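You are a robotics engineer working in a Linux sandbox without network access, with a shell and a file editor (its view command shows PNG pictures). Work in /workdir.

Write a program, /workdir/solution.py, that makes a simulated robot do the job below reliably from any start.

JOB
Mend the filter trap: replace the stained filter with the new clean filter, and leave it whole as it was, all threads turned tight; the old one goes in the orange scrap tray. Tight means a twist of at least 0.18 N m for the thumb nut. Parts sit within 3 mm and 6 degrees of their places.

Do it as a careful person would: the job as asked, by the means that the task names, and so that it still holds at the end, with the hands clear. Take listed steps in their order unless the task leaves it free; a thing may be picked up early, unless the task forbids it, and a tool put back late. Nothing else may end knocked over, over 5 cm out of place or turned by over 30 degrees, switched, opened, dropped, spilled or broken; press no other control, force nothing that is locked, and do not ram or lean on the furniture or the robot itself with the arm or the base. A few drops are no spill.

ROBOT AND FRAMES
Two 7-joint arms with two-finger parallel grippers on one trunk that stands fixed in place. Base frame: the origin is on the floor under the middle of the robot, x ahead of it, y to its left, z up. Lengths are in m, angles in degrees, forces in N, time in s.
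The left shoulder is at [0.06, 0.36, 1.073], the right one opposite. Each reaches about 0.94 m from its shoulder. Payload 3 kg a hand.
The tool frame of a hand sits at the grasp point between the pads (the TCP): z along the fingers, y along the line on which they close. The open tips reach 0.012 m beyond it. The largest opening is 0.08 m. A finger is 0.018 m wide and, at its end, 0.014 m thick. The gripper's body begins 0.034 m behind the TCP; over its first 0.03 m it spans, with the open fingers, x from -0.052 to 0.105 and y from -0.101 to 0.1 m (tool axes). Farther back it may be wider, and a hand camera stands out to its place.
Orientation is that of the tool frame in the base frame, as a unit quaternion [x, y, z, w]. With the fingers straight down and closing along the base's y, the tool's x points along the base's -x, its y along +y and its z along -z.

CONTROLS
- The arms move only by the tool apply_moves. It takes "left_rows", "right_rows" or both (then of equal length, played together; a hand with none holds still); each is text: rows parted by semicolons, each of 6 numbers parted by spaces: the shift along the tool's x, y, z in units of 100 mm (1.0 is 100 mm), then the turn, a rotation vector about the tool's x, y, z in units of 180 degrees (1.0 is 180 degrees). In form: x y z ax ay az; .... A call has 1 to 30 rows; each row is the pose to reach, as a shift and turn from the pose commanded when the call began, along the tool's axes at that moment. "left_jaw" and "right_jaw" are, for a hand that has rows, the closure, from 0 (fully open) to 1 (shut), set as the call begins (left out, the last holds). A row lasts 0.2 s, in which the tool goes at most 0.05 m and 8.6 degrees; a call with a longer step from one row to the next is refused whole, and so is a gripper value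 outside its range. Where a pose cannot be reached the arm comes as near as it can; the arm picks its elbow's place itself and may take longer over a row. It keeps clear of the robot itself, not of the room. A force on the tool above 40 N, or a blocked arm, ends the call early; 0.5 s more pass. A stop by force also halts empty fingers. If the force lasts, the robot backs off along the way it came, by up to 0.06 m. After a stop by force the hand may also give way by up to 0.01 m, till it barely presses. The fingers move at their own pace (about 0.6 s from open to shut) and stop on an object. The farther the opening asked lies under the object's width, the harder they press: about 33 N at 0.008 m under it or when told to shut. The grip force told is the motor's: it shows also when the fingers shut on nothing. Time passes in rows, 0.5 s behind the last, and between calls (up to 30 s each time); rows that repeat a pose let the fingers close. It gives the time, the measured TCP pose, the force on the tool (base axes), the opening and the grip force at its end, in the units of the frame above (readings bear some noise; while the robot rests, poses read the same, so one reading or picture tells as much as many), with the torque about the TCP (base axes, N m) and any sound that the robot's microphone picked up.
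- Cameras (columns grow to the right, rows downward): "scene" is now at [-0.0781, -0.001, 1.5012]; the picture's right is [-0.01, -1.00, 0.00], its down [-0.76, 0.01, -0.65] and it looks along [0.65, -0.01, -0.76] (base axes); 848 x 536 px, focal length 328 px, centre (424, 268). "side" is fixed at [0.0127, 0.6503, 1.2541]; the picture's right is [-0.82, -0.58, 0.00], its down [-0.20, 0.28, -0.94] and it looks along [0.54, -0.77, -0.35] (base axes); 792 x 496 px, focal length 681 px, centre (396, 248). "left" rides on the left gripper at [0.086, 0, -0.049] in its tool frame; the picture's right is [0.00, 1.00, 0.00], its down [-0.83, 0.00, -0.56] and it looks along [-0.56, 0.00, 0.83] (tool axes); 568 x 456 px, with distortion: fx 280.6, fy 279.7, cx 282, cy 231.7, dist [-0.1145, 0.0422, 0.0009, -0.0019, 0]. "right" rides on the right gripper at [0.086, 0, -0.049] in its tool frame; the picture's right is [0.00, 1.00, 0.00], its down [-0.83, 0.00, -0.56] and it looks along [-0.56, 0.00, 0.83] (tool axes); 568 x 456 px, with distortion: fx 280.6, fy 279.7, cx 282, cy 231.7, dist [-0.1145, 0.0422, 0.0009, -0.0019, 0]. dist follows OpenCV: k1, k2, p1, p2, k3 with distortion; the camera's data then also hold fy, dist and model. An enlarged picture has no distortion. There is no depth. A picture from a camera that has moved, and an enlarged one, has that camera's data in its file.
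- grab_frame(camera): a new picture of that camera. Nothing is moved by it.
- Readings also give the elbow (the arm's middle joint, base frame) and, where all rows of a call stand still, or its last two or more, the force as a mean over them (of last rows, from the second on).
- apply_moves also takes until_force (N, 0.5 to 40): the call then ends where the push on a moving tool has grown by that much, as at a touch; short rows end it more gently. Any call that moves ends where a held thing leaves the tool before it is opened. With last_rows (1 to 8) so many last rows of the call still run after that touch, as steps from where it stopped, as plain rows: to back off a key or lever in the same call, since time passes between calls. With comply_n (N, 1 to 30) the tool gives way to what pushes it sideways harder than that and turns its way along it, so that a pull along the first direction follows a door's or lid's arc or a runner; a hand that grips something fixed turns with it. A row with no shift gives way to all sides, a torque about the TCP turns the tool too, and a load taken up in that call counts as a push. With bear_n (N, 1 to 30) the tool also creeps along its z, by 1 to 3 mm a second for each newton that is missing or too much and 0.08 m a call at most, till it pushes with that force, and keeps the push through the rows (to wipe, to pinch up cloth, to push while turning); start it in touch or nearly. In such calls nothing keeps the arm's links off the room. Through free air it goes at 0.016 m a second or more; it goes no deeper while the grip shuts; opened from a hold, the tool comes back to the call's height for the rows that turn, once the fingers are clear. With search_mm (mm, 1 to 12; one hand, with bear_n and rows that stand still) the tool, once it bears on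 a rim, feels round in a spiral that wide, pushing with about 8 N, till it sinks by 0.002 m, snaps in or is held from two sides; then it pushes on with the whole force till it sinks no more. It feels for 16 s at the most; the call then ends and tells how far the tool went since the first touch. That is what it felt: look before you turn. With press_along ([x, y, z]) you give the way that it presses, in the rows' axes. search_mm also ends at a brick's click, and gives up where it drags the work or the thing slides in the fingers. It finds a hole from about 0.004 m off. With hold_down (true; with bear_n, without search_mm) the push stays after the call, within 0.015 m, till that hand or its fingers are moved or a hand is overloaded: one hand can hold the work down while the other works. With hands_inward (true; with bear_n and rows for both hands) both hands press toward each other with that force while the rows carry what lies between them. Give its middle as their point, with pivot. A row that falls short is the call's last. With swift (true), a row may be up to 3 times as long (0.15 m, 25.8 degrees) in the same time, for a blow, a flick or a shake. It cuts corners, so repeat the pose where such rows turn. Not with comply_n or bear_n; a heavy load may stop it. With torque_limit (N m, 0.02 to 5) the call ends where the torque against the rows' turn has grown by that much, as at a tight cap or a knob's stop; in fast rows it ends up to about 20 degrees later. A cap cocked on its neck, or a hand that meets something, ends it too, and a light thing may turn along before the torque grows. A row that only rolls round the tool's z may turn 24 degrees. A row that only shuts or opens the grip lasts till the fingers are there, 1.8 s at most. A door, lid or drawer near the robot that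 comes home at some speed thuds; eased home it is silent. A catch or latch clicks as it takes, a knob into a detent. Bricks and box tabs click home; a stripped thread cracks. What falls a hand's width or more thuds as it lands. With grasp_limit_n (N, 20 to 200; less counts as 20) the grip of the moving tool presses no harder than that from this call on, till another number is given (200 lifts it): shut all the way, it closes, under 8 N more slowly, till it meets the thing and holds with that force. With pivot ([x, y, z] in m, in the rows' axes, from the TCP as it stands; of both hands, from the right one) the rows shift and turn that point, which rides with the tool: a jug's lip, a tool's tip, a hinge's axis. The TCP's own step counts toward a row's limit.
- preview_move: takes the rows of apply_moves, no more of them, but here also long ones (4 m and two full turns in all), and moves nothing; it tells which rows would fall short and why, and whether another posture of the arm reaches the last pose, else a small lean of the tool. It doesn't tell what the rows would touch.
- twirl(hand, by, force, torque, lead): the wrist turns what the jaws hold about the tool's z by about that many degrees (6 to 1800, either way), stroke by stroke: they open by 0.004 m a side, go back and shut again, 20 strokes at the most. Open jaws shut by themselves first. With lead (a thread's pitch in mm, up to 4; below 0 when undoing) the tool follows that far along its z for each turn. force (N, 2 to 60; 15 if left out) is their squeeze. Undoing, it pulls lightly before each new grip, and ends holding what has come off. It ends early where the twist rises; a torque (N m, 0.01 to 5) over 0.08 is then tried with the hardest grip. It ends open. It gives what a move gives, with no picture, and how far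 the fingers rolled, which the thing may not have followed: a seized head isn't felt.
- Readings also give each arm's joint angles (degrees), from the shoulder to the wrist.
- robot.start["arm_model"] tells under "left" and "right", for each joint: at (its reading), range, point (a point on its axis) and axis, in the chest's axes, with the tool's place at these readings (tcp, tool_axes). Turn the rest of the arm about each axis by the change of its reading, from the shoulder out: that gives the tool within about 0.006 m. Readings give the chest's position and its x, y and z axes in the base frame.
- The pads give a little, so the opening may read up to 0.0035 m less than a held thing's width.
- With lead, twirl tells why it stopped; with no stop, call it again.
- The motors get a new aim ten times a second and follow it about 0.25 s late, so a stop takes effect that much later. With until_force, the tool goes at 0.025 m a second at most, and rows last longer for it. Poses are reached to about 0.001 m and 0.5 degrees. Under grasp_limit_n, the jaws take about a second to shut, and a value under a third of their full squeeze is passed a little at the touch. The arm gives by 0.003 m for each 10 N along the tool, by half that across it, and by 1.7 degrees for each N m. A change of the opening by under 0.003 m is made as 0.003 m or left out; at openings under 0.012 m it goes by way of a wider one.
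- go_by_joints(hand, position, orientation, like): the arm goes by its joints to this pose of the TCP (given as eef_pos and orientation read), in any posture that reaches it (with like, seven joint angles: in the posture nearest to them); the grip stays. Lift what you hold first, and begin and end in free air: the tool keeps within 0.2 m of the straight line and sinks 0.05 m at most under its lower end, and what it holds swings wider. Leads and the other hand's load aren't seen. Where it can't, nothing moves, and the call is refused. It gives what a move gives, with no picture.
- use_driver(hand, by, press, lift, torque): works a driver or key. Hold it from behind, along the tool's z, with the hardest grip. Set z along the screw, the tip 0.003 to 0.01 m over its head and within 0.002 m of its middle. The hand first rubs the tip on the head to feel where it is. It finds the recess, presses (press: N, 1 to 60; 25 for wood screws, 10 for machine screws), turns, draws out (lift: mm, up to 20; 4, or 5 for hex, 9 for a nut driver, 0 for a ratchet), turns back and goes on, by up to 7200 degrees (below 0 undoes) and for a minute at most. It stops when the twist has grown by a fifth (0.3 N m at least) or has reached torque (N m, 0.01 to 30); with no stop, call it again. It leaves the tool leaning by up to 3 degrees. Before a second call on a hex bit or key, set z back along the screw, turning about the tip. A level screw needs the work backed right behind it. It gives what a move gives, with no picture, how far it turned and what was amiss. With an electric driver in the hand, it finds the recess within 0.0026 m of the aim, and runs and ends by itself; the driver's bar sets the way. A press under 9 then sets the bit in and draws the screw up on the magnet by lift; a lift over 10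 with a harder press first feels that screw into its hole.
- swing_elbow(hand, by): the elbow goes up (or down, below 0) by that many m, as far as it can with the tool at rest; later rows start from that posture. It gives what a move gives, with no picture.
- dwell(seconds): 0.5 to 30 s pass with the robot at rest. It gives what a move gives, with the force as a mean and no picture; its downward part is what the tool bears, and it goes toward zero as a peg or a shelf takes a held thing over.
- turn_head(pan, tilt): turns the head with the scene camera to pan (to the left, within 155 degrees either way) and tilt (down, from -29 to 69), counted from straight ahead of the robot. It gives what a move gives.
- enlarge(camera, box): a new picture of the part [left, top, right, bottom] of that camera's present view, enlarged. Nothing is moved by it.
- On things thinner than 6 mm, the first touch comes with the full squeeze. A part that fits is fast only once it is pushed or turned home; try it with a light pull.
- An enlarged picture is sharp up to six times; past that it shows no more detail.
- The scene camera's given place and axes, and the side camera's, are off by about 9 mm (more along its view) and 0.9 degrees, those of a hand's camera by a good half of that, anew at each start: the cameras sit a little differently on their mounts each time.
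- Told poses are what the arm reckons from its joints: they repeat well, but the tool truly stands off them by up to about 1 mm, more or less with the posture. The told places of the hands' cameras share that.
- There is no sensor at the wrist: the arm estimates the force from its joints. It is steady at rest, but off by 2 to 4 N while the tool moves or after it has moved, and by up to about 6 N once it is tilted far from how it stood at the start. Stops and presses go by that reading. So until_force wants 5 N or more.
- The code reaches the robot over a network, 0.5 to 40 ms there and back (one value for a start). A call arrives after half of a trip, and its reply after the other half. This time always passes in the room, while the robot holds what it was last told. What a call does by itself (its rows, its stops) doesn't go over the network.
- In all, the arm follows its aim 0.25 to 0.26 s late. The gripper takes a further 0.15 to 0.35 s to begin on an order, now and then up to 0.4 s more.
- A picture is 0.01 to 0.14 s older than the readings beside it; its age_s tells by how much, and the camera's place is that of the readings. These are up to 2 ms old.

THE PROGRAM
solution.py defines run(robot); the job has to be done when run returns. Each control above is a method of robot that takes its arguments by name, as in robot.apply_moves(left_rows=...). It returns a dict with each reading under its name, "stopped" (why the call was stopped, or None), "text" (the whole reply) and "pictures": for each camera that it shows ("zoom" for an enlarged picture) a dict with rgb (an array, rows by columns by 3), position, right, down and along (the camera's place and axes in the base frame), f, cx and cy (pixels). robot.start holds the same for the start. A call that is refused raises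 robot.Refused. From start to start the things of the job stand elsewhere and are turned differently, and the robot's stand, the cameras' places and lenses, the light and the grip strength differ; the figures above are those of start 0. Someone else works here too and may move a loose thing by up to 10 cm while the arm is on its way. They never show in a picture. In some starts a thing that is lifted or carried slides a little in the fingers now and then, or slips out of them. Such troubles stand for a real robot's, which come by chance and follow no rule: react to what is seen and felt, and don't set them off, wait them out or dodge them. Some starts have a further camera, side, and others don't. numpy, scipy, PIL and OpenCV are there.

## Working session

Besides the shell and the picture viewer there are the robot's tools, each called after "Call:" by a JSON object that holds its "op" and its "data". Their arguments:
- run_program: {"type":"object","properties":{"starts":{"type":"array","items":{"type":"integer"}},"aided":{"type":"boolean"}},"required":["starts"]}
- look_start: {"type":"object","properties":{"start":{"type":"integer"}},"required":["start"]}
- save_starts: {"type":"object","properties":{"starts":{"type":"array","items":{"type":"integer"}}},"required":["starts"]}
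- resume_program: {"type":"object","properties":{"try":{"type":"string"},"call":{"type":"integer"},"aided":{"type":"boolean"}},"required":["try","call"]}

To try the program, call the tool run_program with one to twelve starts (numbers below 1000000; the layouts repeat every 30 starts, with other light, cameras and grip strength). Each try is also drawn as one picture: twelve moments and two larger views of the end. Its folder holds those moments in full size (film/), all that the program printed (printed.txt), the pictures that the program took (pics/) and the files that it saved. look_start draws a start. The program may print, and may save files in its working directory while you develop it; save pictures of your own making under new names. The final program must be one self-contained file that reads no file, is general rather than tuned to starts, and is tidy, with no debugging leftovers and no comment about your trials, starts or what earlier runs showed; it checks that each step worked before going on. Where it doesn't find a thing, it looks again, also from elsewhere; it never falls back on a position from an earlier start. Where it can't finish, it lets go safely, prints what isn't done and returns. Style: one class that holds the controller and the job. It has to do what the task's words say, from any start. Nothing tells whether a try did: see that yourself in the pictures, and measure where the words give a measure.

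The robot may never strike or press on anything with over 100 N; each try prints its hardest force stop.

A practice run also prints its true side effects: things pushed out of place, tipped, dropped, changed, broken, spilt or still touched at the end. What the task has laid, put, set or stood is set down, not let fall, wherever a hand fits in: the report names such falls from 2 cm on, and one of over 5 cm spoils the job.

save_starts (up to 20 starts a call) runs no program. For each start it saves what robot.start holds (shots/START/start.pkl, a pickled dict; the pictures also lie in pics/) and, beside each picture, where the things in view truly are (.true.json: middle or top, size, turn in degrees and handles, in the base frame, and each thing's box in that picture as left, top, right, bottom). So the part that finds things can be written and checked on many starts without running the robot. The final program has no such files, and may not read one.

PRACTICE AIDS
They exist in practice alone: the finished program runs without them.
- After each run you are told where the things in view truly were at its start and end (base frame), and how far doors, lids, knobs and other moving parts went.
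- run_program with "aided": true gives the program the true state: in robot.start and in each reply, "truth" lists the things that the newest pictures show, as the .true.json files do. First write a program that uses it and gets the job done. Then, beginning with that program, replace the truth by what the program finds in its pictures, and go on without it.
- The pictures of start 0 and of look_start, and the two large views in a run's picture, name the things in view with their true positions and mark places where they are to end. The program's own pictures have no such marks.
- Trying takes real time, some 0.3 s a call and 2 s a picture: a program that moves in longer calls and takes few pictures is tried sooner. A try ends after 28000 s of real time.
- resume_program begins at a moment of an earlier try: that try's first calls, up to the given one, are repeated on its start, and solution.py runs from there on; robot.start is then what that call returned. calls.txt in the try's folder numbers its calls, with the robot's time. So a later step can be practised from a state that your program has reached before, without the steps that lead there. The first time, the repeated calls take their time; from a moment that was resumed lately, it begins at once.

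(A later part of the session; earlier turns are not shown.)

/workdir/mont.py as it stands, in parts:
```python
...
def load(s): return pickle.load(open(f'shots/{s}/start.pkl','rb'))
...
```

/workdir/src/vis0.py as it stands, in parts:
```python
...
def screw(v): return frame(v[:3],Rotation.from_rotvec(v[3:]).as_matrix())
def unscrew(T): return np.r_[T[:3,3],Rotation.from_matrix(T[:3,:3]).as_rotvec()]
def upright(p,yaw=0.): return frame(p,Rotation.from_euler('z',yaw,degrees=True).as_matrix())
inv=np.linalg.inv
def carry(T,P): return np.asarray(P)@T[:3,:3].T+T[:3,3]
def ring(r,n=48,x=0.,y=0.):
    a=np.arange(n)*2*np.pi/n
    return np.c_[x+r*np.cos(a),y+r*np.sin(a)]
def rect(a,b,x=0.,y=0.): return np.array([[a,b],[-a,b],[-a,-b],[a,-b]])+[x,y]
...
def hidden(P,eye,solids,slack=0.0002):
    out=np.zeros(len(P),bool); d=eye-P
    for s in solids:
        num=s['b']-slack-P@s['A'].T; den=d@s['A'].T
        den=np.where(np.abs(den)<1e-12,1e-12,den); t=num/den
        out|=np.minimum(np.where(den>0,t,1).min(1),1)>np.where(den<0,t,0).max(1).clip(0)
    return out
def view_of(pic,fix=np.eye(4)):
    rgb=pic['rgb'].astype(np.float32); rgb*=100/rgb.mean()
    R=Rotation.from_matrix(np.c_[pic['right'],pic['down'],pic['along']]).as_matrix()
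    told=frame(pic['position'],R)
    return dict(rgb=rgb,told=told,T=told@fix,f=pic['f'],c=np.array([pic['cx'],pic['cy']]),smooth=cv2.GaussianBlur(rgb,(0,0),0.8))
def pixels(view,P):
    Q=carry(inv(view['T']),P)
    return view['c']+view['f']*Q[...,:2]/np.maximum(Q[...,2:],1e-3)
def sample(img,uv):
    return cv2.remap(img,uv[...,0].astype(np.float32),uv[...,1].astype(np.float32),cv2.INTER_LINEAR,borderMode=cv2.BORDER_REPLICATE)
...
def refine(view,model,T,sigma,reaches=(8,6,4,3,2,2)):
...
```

View /workdir/v/a.png

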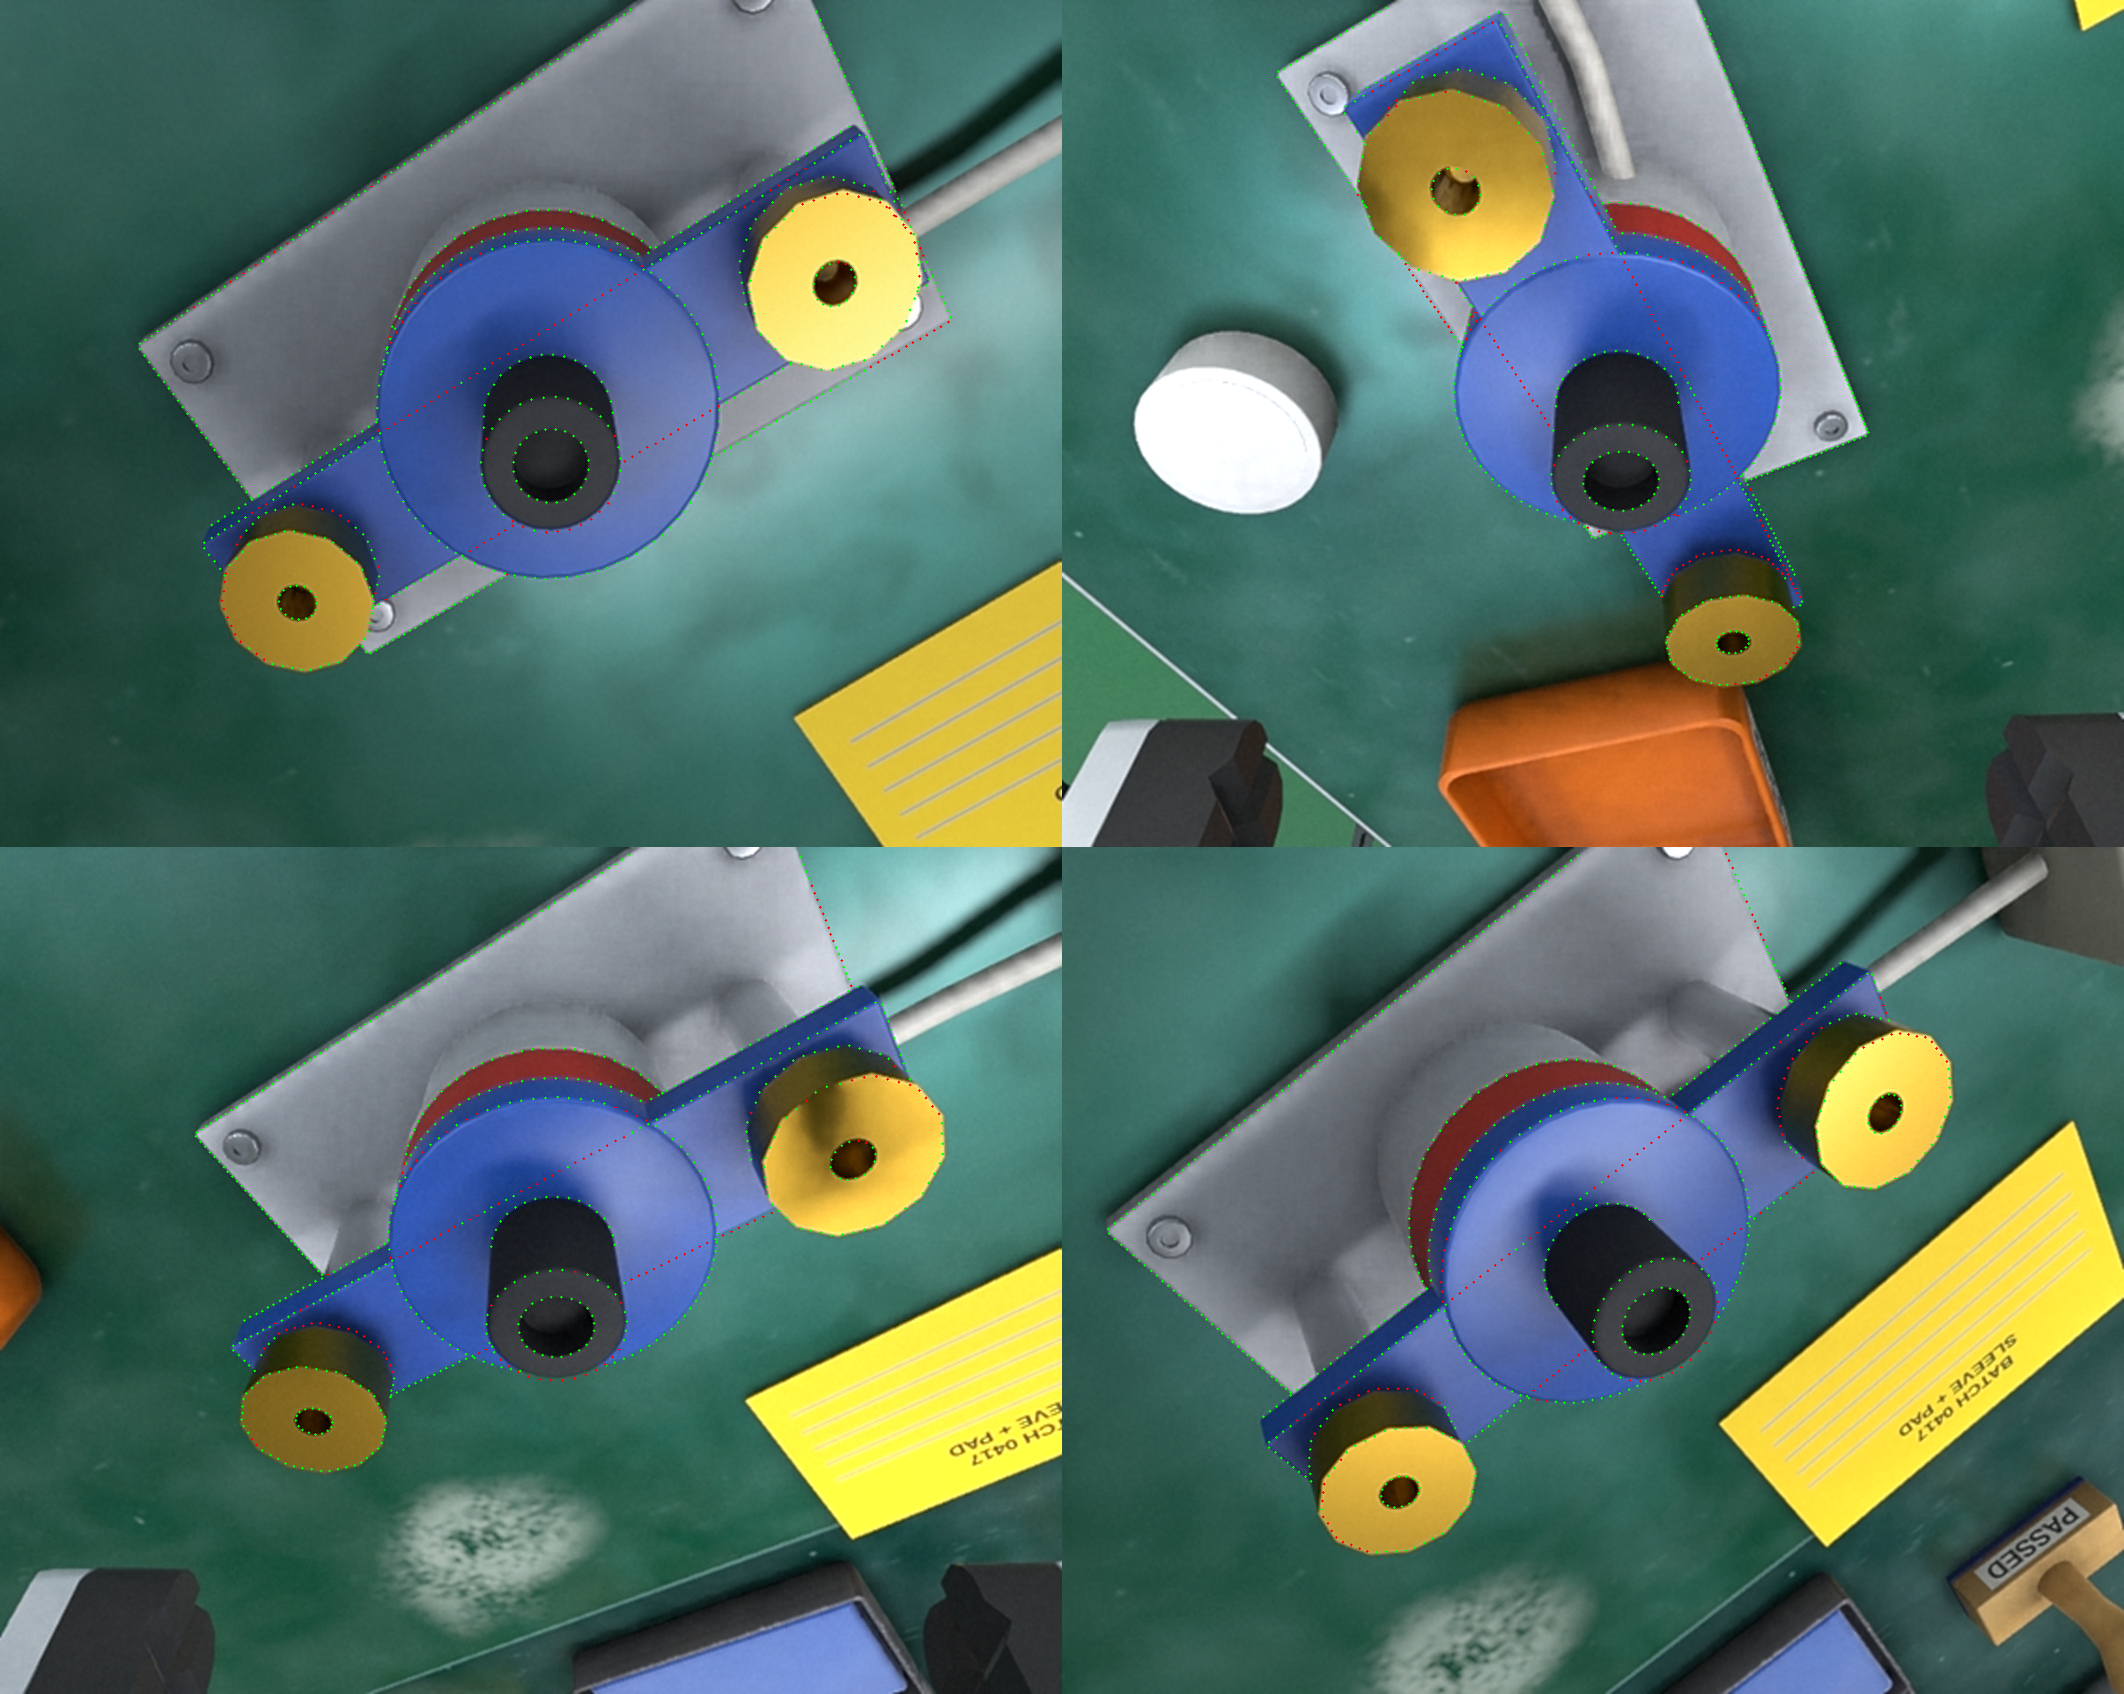

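```bash
cd /workdir/src; cat > t2.py <<'E'
from t1 import *
from scipy.optimize import least_squares
import time
def strip(M):
    E=M['edges']; keep=~((np.char.startswith(M['names'],'bar'))&(np.hypot(E[:,0],E[:,1])<0.030))
    return dict(edges=E[keep],solids=M['solids'],names=M['names'][keep])
M=strip(M)
rows={}
for s in (0,2,7,13,21,28):
  for h in('left','right'):
    fits=[];views=[]
    for k in range(8):
        d=pickle.load(open(f'../runs/012_start{s}/{h}{k}.pkl','rb')); v=view_of(d['pic'])
        c=[t for t in pickle.load(open(f'../runs/012_start{s}/left0.pkl','rb'))['truth'] if t['name']=='trap lid'][0]['centre']
        T=upright([c[0],c[1],.76],-90)
        t0=time.time()
        f=refine(v,M,T if not fits else v['T']@fix0@T if 0 else T,[.01]*3+[.03]*3,(30,20,14,10,8,6,4,3,2,2))
        fits.append(f);views.append(v)
        if f['good']>.6:
          for g in set(M['names']):
            m=(M['names'][f['idx']]==g)&(np.abs(f['res'])<1.6)&(f['g']>5); P=f['P'][m]
            if not len(P): continue
            E=M['edges'][f['idx'][m]]; out=np.c_[E[:,4],-E[:,3],0*E[:,0]]
            def J(D): return ((pixels(v,carry(f['T'],P+1e-4*D))-pixels(v,carry(f['T'],P)))*f['n'][m]).sum(1)/1e-1
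            rows.setdefault(g,[]).append(np.c_[J(out),J(np.array([0,0,1.])),J(np.array([1.,0,0])),J(np.array([0,1.,0])),f['res'][m]])
    def solve(use):
      def r(x):
        fix=screw(x[:6]); Tt=upright(x[6:9],np.degrees(x[9])); o=[]
        for i in use:
            f,v=fits[i],views[i]
            e=unscrew(inv(inv(v['T'])@f['T'])@inv(v['told']@fix)@Tt)
            C=inv(f['H'])*4+np.diag([.0002]*3+[.001]*3)**2
            o.append(np.linalg.solve(np.linalg.cholesky(C),e))
        return np.r_[np.concatenate(o),x[:3]/.006,x[3:6]/.012]
      return least_squares(r,np.r_[np.zeros(6),c[0],c[1],.76,-np.pi/2],x_scale=1e-3).x
    use=[i for i in range(8) if fits[i]['good']>.6]
    x=solve(use); fix=screw(x[:6])
    print(s,h,np.array([f['good'] for f in fits]),'fix',x[:6]*1000,'trap err',(x[6:9]-[c[0],c[1],.76])*1000,'%.2f'%(np.degrees(x[9])+90))
    Tt=upright(x[6:9],np.degrees(x[9]))
    print('    res',' '.join(str(((v['told']@fix@inv(v['T'])@f['T'])@[0,0,.065,1]-Tt@[0,0,.065,1])[:3]*1000) for f,v in zip(fits,views)))
for g in sorted(rows):
    A=np.concatenate(rows[g]); x=np.linalg.lstsq(A[:,:4],A[:,4],rcond=None)[0]; print(g,len(A),x,'%.2f'%np.std(A[:,4]-A[:,:4]@x))
E
python t2.py
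```

```text
0 left [0.86 0.83 0.81 0.87 0.85 0.82 0.87 0.82] fix [-4.01 -0.48  4.42 -4.72 -1.54  9.64] trap err [-0.77  0.37 -0.33] -0.18
    res [ 0.39  0.   -0.28] [0.29 0.08 0.05] [-0.18 -0.15 -0.21] [-0.08 -0.15  0.18] [ 0.08 -0.13  0.  ] [ 0.2   0.04 -0.37] [ 0.19  0.01 -0.54] [-0.1  -0.04  0.31]
0 right [0.85 0.86 0.79 0.8  0.84 0.84 0.84 0.82] fix [ 5.41  2.2   5.47 -1.38 -3.5   3.81] trap err [-0.04  0.09  2.07] 0.05
    res [ 0.61  0.19 -0.56] [-0.12 -0.01  0.22] [ 0.21 -0.11 -0.21] [-0.21 -0.05  0.17] [ 0.19  0.17 -0.12] [-0.23 -0.05 -0.11] [ 0.06  0.17 -0.34] [-0.01 -0.34  0.2 ]
2 left [0.87 0.84 0.84 0.87 0.86 0.82 0.86 0.84] fix [ 5.23 -1.72  0.57 -6.57  4.91 -2.34] trap err [-0.42 -0.16 -0.19] -0.15
    res [ 0.23 -0.01 -0.56] [ 0.07 -0.05  0.21] [-0.2   0.15  0.03] [-0.07  0.03  0.04] [ 0.02 -0.04  0.39] [ 0.24  0.2  -0.34] [ 0.33  0.04 -0.52] [-0.03 -0.05 -0.14]
2 right [0.87 0.87 0.85 0.87 0.85 0.86 0.86 0.85] fix [-3.16  5.61 -1.97  3.59 -2.6   2.86] trap err [ 0.29 -0.56 -0.02] -0.07
    res [ 0.6   0.36 -0.65] [-0.07  0.09  0.11] [ 0.04  0.05 -0.35] [-0.11  0.06  0.04] [0.09 0.12 0.44] [-0.02 -0.01  0.06] [ 0.17  0.05 -0.31] [-0.02 -0.26 -0.06]
7 left [0.88 0.85 0.83 0.87 0.87 0.86 0.87 0.85] fix [ -0.2    0.55   0.21  -1.32   0.09 -10.78] trap err [-0.69 -1.14 -1.47] -0.07
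    res [ 0.3  -0.06 -0.42] [-0.03 -0.04 -0.04] [0.01 0.07 0.19] [-0.08 -0.11  0.15] [-0.07 -0.02  0.  ] [-0.17  0.22 -0.15] [ 0.4   0.18 -0.55] [-0.09 -0.16  0.29]
7 right [0.83 0.83 0.36 0.77 0.35 0.82 0.79 0.85] fix [ 3.37 -4.95 -3.53 -2.5  -0.06 -2.09] trap err [-0.02  0.08  0.32] 0.10
    res [ 0.79  0.35 -0.09] [-0.09  0.14 -0.23] [-5.54 -0.31  0.19] [-0.28 -0.15  0.09] [-3.57 -0.92 -3.2 ] [0.14 0.12 0.06] [-0.02 -0.22  0.4 ] [-0.06 -0.15 -0.25]
13 left [0.87 0.83 0.82 0.86 0.87 0.4  0.87 0.79] fix [ -1.17  -4.35   1.76   2.71 -11.46   6.31] trap err [ 0.63  0.7  -0.09] -0.49
    res [ 0.47 -0.21 -0.23] [0.01 0.02 0.02] [ 0.07 -0.05 -0.63] [-0.11  0.08  0.  ] [-0.03 -0.18  0.38] [-5.45 -0.53 -0.31] [ 0.27  0.18 -0.01] [-0.09 -0.09 -0.08]
13 right [0.85 0.88 0.85 0.86 0.87 0.84 0.85 0.85] fix [ 0.66  5.95 -4.28 -3.78  6.59 -4.31] trap err [ 0.14 -0.17  0.4 ] 0.22
    res [0.87 0.22 0.11] [-0.12 -0.17  0.4 ] [ 0.27  0.48 -0.15] [-0.19 -0.52 -1.02] [-0.19 -0.09 -0.73] [0.07 0.17 0.29] [0.24 0.01 0.4 ] [0.07 0.03 0.13]
21 left [0.85 0.82 0.8  0.84 0.82 0.8  0.82 0.82] fix [ 4.99  1.03 -0.33 -1.6  -3.59 -2.87] trap err [-0.87  0.25 -0.84] -0.32
    res [ 0.41 -0.27 -0.32] [-0.    0.03 -0.3 ] [ 0.04 -0.02  0.07] [-0.14 -0.01  0.06] [-0.17  0.11 -0.  ] [ 0.17  0.07 -0.02] [ 0.35  0.27 -0.28] [ 0.07 -0.22 -0.06]
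21 right [0.87 0.84 0.79 0.81 0.83 0.86 0.86 0.87] fix [ 2.68 -2.59 -4.2  -1.31  4.19  9.46] trap err [-0.61  0.31  0.04] -0.22
    res [ 0.56  0.22 -0.48] [-0.09  0.05 -0.15] [ 0.13 -0.11 -0.27] [ 0.12 -0.06  0.33] [ 0.15 -0.16 -0.48] [0.07 0.21 0.14] [-0.05  0.15 -0.3 ] [-0.03 -0.44  0.21]
28 left [0.87 0.87 0.86 0.9  0.87 0.82 0.87 0.83] fix [-1.34  1.42 -0.15 -2.02  4.19  5.29] trap err [-0.75 -0.45 -0.27] -0.31
    res [ 0.33 -0.03 -0.86] [0.15 0.21 0.09] [ 0.02 -0.22 -0.04] [-0.01 -0.06  0.34] [-0.12  0.05  0.03] [ 0.08 -0.14  0.04] [ 0.29  0.02 -0.56] [-0.12 -0.01  0.01]
28 right [0.88 0.88 0.86 0.84 0.87 0.75 0.88 0.9 ] fix [ 3.19 -1.88  1.84  1.54 -0.88 -9.55] trap err [0.19 0.59 1.  ] 0.24
    res [ 0.57  0.27 -0.39] [-0.04  0.02 -0.05] [ 0.09 -0.04 -0.22] [-0.34 -0.13  0.14] [ 0.11 -0.04 -0.03] [ 0.06 -0.07  0.28] [ 0.11  0.11 -0.19] [-0.08 -0.1  -0.08]
bar bot 5116 [0.06 0.35 0.03 0.03] 0.34
bar top 7542 [-0.02 -0.15 -0.02  0.02] 0.63
collar bot 2915 [-0.04  0.18  0.02  0.01] 0.34
disc bot 2718 [ 0.06 -0.09  0.02 -0.  ] 0.37
disc top 7366 [-0.1   0.06 -0.01  0.02] 0.48
noz bot 1755 [-0.01  0.44  0.01 -0.06] 0.21
noz hole 2232 [-0.07  0.03  0.01 -0.11] 0.26
noz top 3237 [-0.14 -0.31 -0.05 -0.06] 0.52
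nut bot-0.05 1745 [-0.02  0.6  -0.1  -0.05] 0.50
nut bot0.05 1720 [-0.02  0.57  0.15 -0.03] 0.47
nut hole-0.05 1488 [ 0.03  0.08 -0.16 -0.12] 0.31
nut hole0.05 1477 [ 0.05  0.03  0.19 -0.07] 0.32
nut top-0.05 4424 [ 0.16  0.05 -0.14 -0.1 ] 0.32
nut top0.05 4299 [ 0.14  0.01  0.18 -0.07] 0.31
plate 14423 [-0.05 -0.32 -0.01 -0.01] 0.38
```

```bash
cd /workdir; for r in 007 008; do sed -n '/^def run/,$p' runs/${r}_start0/solution.py; done; grep -v NEWKEYS runs/008_start0/printed.txt | cut -c1-230 | head -40
```

```text
def run(robot):
    d=Dev(robot); L='left'; D=down(0)
    c=np.array([0.57,0.05,0.833])
    def get(xy,z,jaw,R,name,f=20):
        d.move(L,[xy[0],xy[1],0.88],R,jaw=jaw)
        d.move(L,[xy[0],xy[1],z+0.04],R)
        d.zoom(L,name+'a',[xy[0],xy[1],z],200)
        d.move(L,[xy[0],xy[1],z],R,step=0.02,hold=1)
        d.jaw(L,1,grasp_limit_n=f)
        d.move(L,[xy[0],xy[1],0.88],R)
        d.zoom(L,name+'b',[xy[0],xy[1],0.88],200)
    def put(xy,z,jaw,R,up=0.02):
        d.move(L,[xy[0],xy[1],0.88],R)
        d.move(L,[xy[0],xy[1],z+up],R,hold=1)
        d.move(L,[xy[0],xy[1],z-0.003],R,step=0.002,until_force=6)
        if jaw is not None:
            d.jaw(L,jaw,n=1)
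            d.move(L,[xy[0],xy[1],0.88],R)
    R=down(-90)
    get((0.47,0.057),0.780,0.2,R,'f')
    put(c,0.810,0.3,R,0.01)
    d.zoom(L,'f1',c-[0,0,0.03],150); d.show()
    get((0.622,-0.1),0.774,0,R,'c')
    put(c,0.810,0.1,R,0.016)
    d.zoom(L,'c1',c-[0,0,0.03],150); d.show()
    get((0.44,0.35),0.783,0.4,D,'l',30)
    put(c,0.833,0.5,D,0.02)
    d.zoom(L,'l1',c-[0,0,0.03],150); d.show()
    n=c+[0,0.05,0]
    get((0.44,0.15),0.775,0.4,down(0),'n',30)
    put(n,0.835,None,down(0),0.012)
    d.zoom('side','n1',n,40); d.show()
    d.roll(L,-60)
    d.zoom('side','n2',n,40); d.show()
    d.roll(L,270,0.00075,jaw=1,tail=1)
    d.zoom('side','n3',n,40); d.show()
    p=d.cmd[L][0]
    d.move(L,p+[0,0,0.004],hold=1)
    d.zoom('side','n4',n,40); d.show()
def run(robot):
    d=Dev(robot); L='left'; D=down(0)
    n=np.array([0.57,0.10,0.838])
    d.cmd[L]=(n,down(-210))
    def nut():
        d.call('grab_frame',camera='left')
        t=[t for t in d.thing('thumb nut') if t['centre'][0]>0.5][0]; print('        NUT',t['centre'],t['yaw'],t['tilt'])
    for i in range(6):
        d.roll(L,-270,jaw=0.55)
        d.roll(L,270,0.00075,jaw=1,tail=1); nut()
    d.roll(L,-270,jaw=0.55)
    d.jaw(L,1)
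    d.roll(L,160,0.0004,tail=1); nut()
    d.roll(L,-160,jaw=0.55)
    d.jaw(L,1)
    for i in range(25):
        o=d.roll(L,10,tail=1); nut()
        if 'sound' in o['text']: print(o['text'])
    d.jaw(L,0.55)
    d.zoom('side','n4',n,40); d.show()
roll -270 0 0.55 pos [0.5697 0.0995 0.8382] err [-0.3 -0.5  0.2] [-0.41  0.03  0.41] F [-0.1, -0.1, 0.3] T [-0.01, 0.21, -0.26] open 0.0358 0.0 q [32.3, 25.0, -5.1, 122.6, 4.7, 32.3, 84.1] stop None t 270.0 dt 2.5
roll 270 0.00075 1 pos [0.5695 0.0998 0.8378] err [-0.5  -0.2   0.55] [ 0.    0.   -0.02] F [0.8, 0.2, -0.4] T [0.18, 0.21, -0.1] open 0.0236 32.5 q [-16.4, 34.4, 43.2, 120.4, -37.5, 39.4, -157.9] stop None t 273.7 dt 6.1
        NUT [0.57, 0.1, 0.831] 38.0 0
roll -270 0 0.55 pos [0.5695 0.0998 0.8375] err [-0.5  -0.2   0.25] [-0.26 -0.02  0.41] F [-0.2, 0.0, 0.9] T [0.1, 0.06, -0.29] open 0.0356 0.0 q [32.8, 25.2, -5.7, 122.6, 4.9, 32.3, 84.0] stop None t 277.3 dt 2.7
roll 270 0.00075 1 pos [0.5701 0.0997 0.8366] err [ 0.1 -0.3  0.1] [ 0.    0.   -0.27] F [3.5, 0.6, 1.8] T [0.12, -0.03, -0.2] open 0.0236 33.0 q [-16.2, 34.5, 43.0, 120.3, -37.6, 39.3, -158.1] stop None t 281.0 dt 6.3
        NUT [0.57, 0.1, 0.83] 128.0 0
roll -270 0 0.55 pos [0.5691 0.0996 0.8365] err [-0.9 -0.4  0. ] [-0.26 -0.02  0.83] F [1.2, 0.8, 1.2] T [0.19, 0.21, -0.05] open 0.0356 0.0 q [33.2, 25.3, -6.0, 122.5, 5.2, 32.3, 84.2] stop None t 284.6 dt 3.2
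roll 270 0.00075 1 pos [0.5701 0.0996 0.8362] err [ 0.1  -0.4   0.45] [0.14 0.08 0.2 ] F [0.7, 1.4, 2.4] T [0.13, -0.08, -0.23] open 0.0236 32.9 q [-15.9, 34.5, 42.7, 120.2, -37.4, 39.4, -157.9] stop None t 288.3 dt 6.8
        NUT [0.57, 0.1, 0.829] -142.0 0
roll -270 0 0.55 pos [0.5693 0.0998 0.8358] err [-0.7  -0.2   0.05] [-0.26 -0.02  0.51] F [0.6, 1.6, 1.0] T [0.07, -0.04, -0.11] open 0.0356 0.0 q [33.4, 25.3, -6.2, 122.6, 5.3, 32.1, 83.8] stop None t 291.7 dt 2.5
roll 270 0.00075 1 pos [0.5703 0.0995 0.8352] err [ 0.3 -0.5  0.2] [ 0.11 -0.03 -0.27] F [2.5, 0.4, 2.4] T [-0.17, -0.02, -0.19] open 0.0236 33.2 q [-16.9, 35.2, 43.7, 120.1, -38.8, 39.6, -157.4] stop None t 295.4 dt 5.4
        NUT [0.57, 0.1, 0.828] -53.0 0
roll -270 0 0.55 pos [0.5692 0.0987 0.8349] err [-0.8 -1.3 -0.1] [0.   0.   0.16] F [0.9, -0.4, 0.3] T [0.14, -0.03, -0.24] open 0.0356 0.1 q [32.7, 25.5, -5.4, 122.4, 4.4, 32.2, 84.4] stop None t 299.0 dt 2.4
roll 270 0.00075 1 pos [0.5701 0.0996 0.8346] err [ 0.1  -0.4   0.35] [ 0.14  0.08 -0.13] F [-0.5, 0.7, -0.4] T [0.22, 0.02, -0.06] open 0.0236 33.5 q [-16.5, 35.1, 43.2, 120.1, -38.4, 39.5, -157.5] stop None t 302.9 dt 7.5
        NUT [0.57, 0.1, 0.828] 37.0 0
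roll -270 0 0.55 pos [0.5696 0.0996 0.8342] err [-0.4  -0.4  -0.05] [-0.06  0.1   0.67] F [0.7, -0.2, -0.4] T [0.13, 0.02, -0.28] open 0.0356 0.1 q [33.1, 25.6, -5.8, 122.4, 5.0, 32.1, 84.2] stop None t 306.5 dt 2.0
roll 270 0.00075 1 pos [0.5701 0.0996 0.8332] err [ 0.1 -0.4 -0.3] [ 0.08 -0.14 -0.38] F [3.5, -0.4, 1.7] T [0.42, 0.05, -0.32] open 0.0236 33.2 q [-16.3, 35.1, 43.0, 120.2, -38.5, 39.2, -157.7] stop None t 310.2 dt 5.1
        NUT [0.57, 0.1, 0.827] 127.0 0
roll -270 0 0.55 pos [0.5696 0.1003 0.8337] err [-0.4  0.3  0.2] [-0.04 -0.16  0.51] F [0.4, 0.6, 0.7] T [0.08, 0.03, -0.35] open 0.0356 0.1 q [33.4, 25.6, -6.2, 122.5, 5.2, 32.0, 84.0] stop None t 313.8 dt 2.9
jaw left 1 pos [0.5699, 0.0995, 0.8336] F [0.3, 0.6, 0.6] T [-0.04, -0.01, -0.23] open 0.0236 33.3 stop None t 315.3
roll 160 0.0004 None pos [0.5699 0.0995 0.8332] err [-0.1 -0.5  0.1] [ 0.09  0.07 -0.14] F [-0.9, 1.1, 1.9] T [0.07, -0.01, -0.29] open 0.0236 33.0 q [3.1, 28.0, 23.3, 121.7, -19.5, 33.9, -59.8] stop None t 317.4 dt 4.5
        NUT [0.57, 0.1, 0.826] -33.0 0
roll -160 0 0.55 pos [0.5697 0.0993 0.8329] err [-0.3 -0.7 -0.2] [-0.31  0.08  0.51] F [0.5, 0.1, 2.5] T [0.15, 0.11, -0.23] open 0.0356 0.0 q [33.5, 25.8, -6.2, 122.4, 5.6, 31.9, 83.5] stop None t 320.2 dt 2.6
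jaw left 1 pos [0.5697, 0.0993, 0.8329] F [1.8, 0.0, 2.2] T [0.26, 0.25, -0.17] open 0.0253 32.8 stop None t 321.3
roll 10 0 None pos [0.5696 0.0993 0.8329] err [-0.4 -0.7 -0.2] [-0.3   0.11  0.05] F [-0.8, -0.1, 1.2] T [0.31, 0.05, -0.24] open 0.0253 33.5 q [31.5, 25.7, -4.3, 122.4, 4.1, 31.9, 74.2] stop None t 322.2 dt 1.6
        NUT [0.57, 0.1, 0.826] -43.0 0
roll 10 0 None pos [0.5696 0.0994 0.8329] err [-0.4 -0.6 -0.2] [-0.29  0.14  0.13] F [1.1, 0.0, 1.7] T [0.19, 0.12, -0.15] open 0.0253 33.3 q [29.6, 25.7, -2.5, 122.4, 2.6, 32.0, 65.3] stop None t 323.2 dt 1.7
        NUT [0.57, 0.1, 0.826] -53.0 0
roll 10 0 None pos [0.5696 0.0994 0.8329] err [-0.4 -0.6 -0.2] [-0.17  0.19  0.27] F [1.4, 1.1, 0.8] T [0.23, 0.23, -0.15] open 0.0253 32.3 q [27.7, 25.7, -0.7, 122.4, 1.1, 32.0, 56.5] stop None t 324.1 dt 1.3
        NUT [0.57, 0.1, 0.826] -63.0 0
roll 10 0 None pos [0.5695 0.0995 0.8328] err [-0.5 -0.5 -0.3] [-0.15  0.21  0.28] F [-0.5, 0.8, 0.3] T [0.13, 0.16, -0.21] open 0.0253 32.9 q [25.8, 25.7, 1.2, 122.3, -0.5, 32.1, 47.5] stop None t 325.1 dt 1.8
        NUT [0.57, 0.1, 0.826] -73.0 0
roll 10 0 None pos [0.5695 0.0996 0.8328] err [-0.5 -0.4 -0.3] [-0.13  0.22  0.21] F [0.5, 0.2, 0.8] T [0.27, 0.06, -0.14] open 0.0253 32.9 q [24.0, 25.7, 3.0, 122.3, -2.0, 32.1, 38.6] stop None t 326.1 dt 1.8
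        NUT [0.57, 0.1, 0.826] -83.0 0
roll 10 0 None pos [0.5695 0.0996 0.8328] err [-0.5 -0.4 -0.3] [-0.11  0.34 -0.11] F [0.7, 1.0, -0.3] T [0.18, 0.11, -0.19] open 0.0253 33.0 q [22.0, 25.8, 4.9, 122.3, -3.6, 32.2, 29.3] stop None t 327.1 dt 1.8
        NUT [0.57, 0.1, 0.826] -93.0 0
roll 10 0 None pos [0.5695 0.0997 0.8328] err [-0.5 -0.3 -0.3] [-0.08  0.35  0.24] F [0.8, 1.1, -0.4] T [0.14, -0.07, -0.32] open 0.0253 32.8 q [20.2, 25.9, 6.6, 122.2, -5.1, 32.3, 20.7] stop None t 328.0 dt 1.7
        NUT [0.57, 0.1, 0.826] -103.0 0
roll 10 0 None pos [0.5695 0.0998 0.8327] err [-0.5 -0.2 -0.4] [-0.05  0.36  0.3 ] F [0.3, 0.6, 1.3] T [0.27, -0.08, -0.24] open 0.0253 33.3 q [18.3, 26.0, 8.4, 122.2, -6.6, 32.5, 11.8] stop None t 329.0 dt 1.3
        NUT [0.57, 0.1, 0.826] -113.0 0
```

```bash
cd /workdir/src; cat > t3.py <<'E'
from t1 import *
import json,glob
def lc(c): c=c+2; return np.c_[np.log(c[:,0]/c[:,1]),np.log(c[:,2]/c[:,1]),c.mean(1)]
S={}
def add(n,v,T,P,solids=M['solids']):
    P=P[~hidden(P,carry(inv(T),v['T'][:3,3]),solids)]
    uv=pixels(v,carry(T,P)); h,w=v['rgb'].shape[:2]; uv=uv[(uv>0).all(1)&(uv[:,0]<w-1)&(uv[:,1]<h-1)]
    if len(uv): S.setdefault(n,[]).append(lc(sample(v['smooth'],uv[None])[0]))
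def pts(r,z,x=0,n=24): return np.c_[ring(r,n,x),np.full(n,z)]
for s in (0,2,7,13,21,28):
  tr=pickle.load(open(f'../runs/012_start{s}/scene.pkl','rb'))['truth']; g={t['name']:t for t in tr}; c=g['trap lid']['centre']
  for nm in ['scenez']+[h+str(k) for h in('left','right') for k in range(8)]:
    d=pickle.load(open(f'../runs/012_start{s}/{nm}.pkl','rb')); v=view_of(d['pic'])
    T=upright([c[0],c[1],.76],-90)
    f=refine(v,M,T,[.01]*3+[.03]*3,(30,20,14,10,8,6,4,3,2,2))
    if f['good']<.6: continue
    T=f['T']
    add('lid',v,T,pts(.022,.058)); add('collar',v,T,pts(.029,.043))
    for x in(-.05,.05): add('nut top',v,T,pts(.009,.074,x)); add('nut side',v,T,pts(.013,.068,x))
    add('plate',v,T,np.c_[rect(.045,.032),[.006]*4])
    add('table',v,T,np.c_[np.linspace(-.1,.2,30),np.full(30,-.11),np.zeros(30)])
    W=T@inv(upright([c[0],c[1],.76],-90))
    add('filter',v,W@upright(g['clean filter']['centre']),pts(.012,.009),[])
    add('tray',v,W@upright(g['scrap tray']['centre']),pts(.02,0),[])
for n,a in S.items():
    a=np.concatenate(a); print(n,len(a),*[np.percentile(a[:,i],[1,5,50,95,99]) for i in range(3)])
for f,P in (('006_start0/e2',[(300,200),(270,240),(285,160)]),('006_start0/e5',[(300,320),(300,270)]),('007_start0/cb',[(25,160),(40,135),(100,150)])):
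    v=view_of(pickle.load(open(f'../runs/{f}.pkl','rb'))['pic']); print(f,lc(sample(v['smooth'],np.array([P],float))[0]))
E
python t3.py
```

```text
Traceback (most recent call last):
  File "/workdir/src/t3.py", line 24, in <module>
    add('tray',v,W@upright(g['scrap tray']['centre']),pts(.02,0),[])
                           ~^^^^^^^^^^^^^^
KeyError: 'scrap tray'
```

```bash
cd /workdir/src; sed -i "s/^    add('tray'/    if 'scrap tray' in g: add('tray'/" t3.py; python t3.py
```

```text
lid 1920 [-0.6  -0.54 -0.28 -0.11 -0.08] [0.26 0.31 0.52 0.69 0.71] [ 78.53  88.77 119.49 153.62 163.69]
collar 733 [-0.18 -0.05  0.92  1.09  1.15] [-0.24 -0.2  -0.09  0.22  0.35] [ 37.49  44.22  65.14 111.35 130.6 ]
nut top 4560 [-0.    0.    0.19  0.27  0.29] [-1.17 -1.13 -0.99 -0.51 -0.38] [ 77.45  83.61 152.15 219.53 237.25]
nut side 2477 [-0.57 -0.42 -0.07  0.18  0.61] [-1.84 -1.44 -0.32  0.4   0.5 ] [ 25.41  30.93  53.8  128.85 182.95]
plate 205 [-0.12 -0.1  -0.05  0.01  0.05] [-0.04 -0.01  0.05  0.08  0.12] [ 93.44 107.34 145.62 180.13 187.62]
table 456 [-0.9  -0.79 -0.56  0.    0.68] [-1.13 -0.27 -0.09  0.02  0.03] [ 53.37  60.31  95.59 208.83 259.09]
filter 480 [-0.06 -0.05 -0.01  0.02  0.07] [-0.02 -0.02  0.    0.03  0.03] [207.42 220.74 269.07 302.65 305.08]
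tray 54 [0.64 0.65 0.67 0.72 0.73] [-1.09 -1.07 -0.98 -0.78 -0.76] [116.55 118.69 129.14 143.49 143.99]
006_start0/e2 [[ 0.39 -0.96 84.46]
 [ 0.37 -0.78 86.81]
 [ 0.24 -0.58 70.99]]
006_start0/e5 [[  0.39  -0.96  66.92]
 [  0.27  -0.74 101.45]]
007_start0/cb [[  0.38  -0.84 112.24]
 [  0.49  -0.89  70.84]
 [  0.59  -0.37 122.13]]
```

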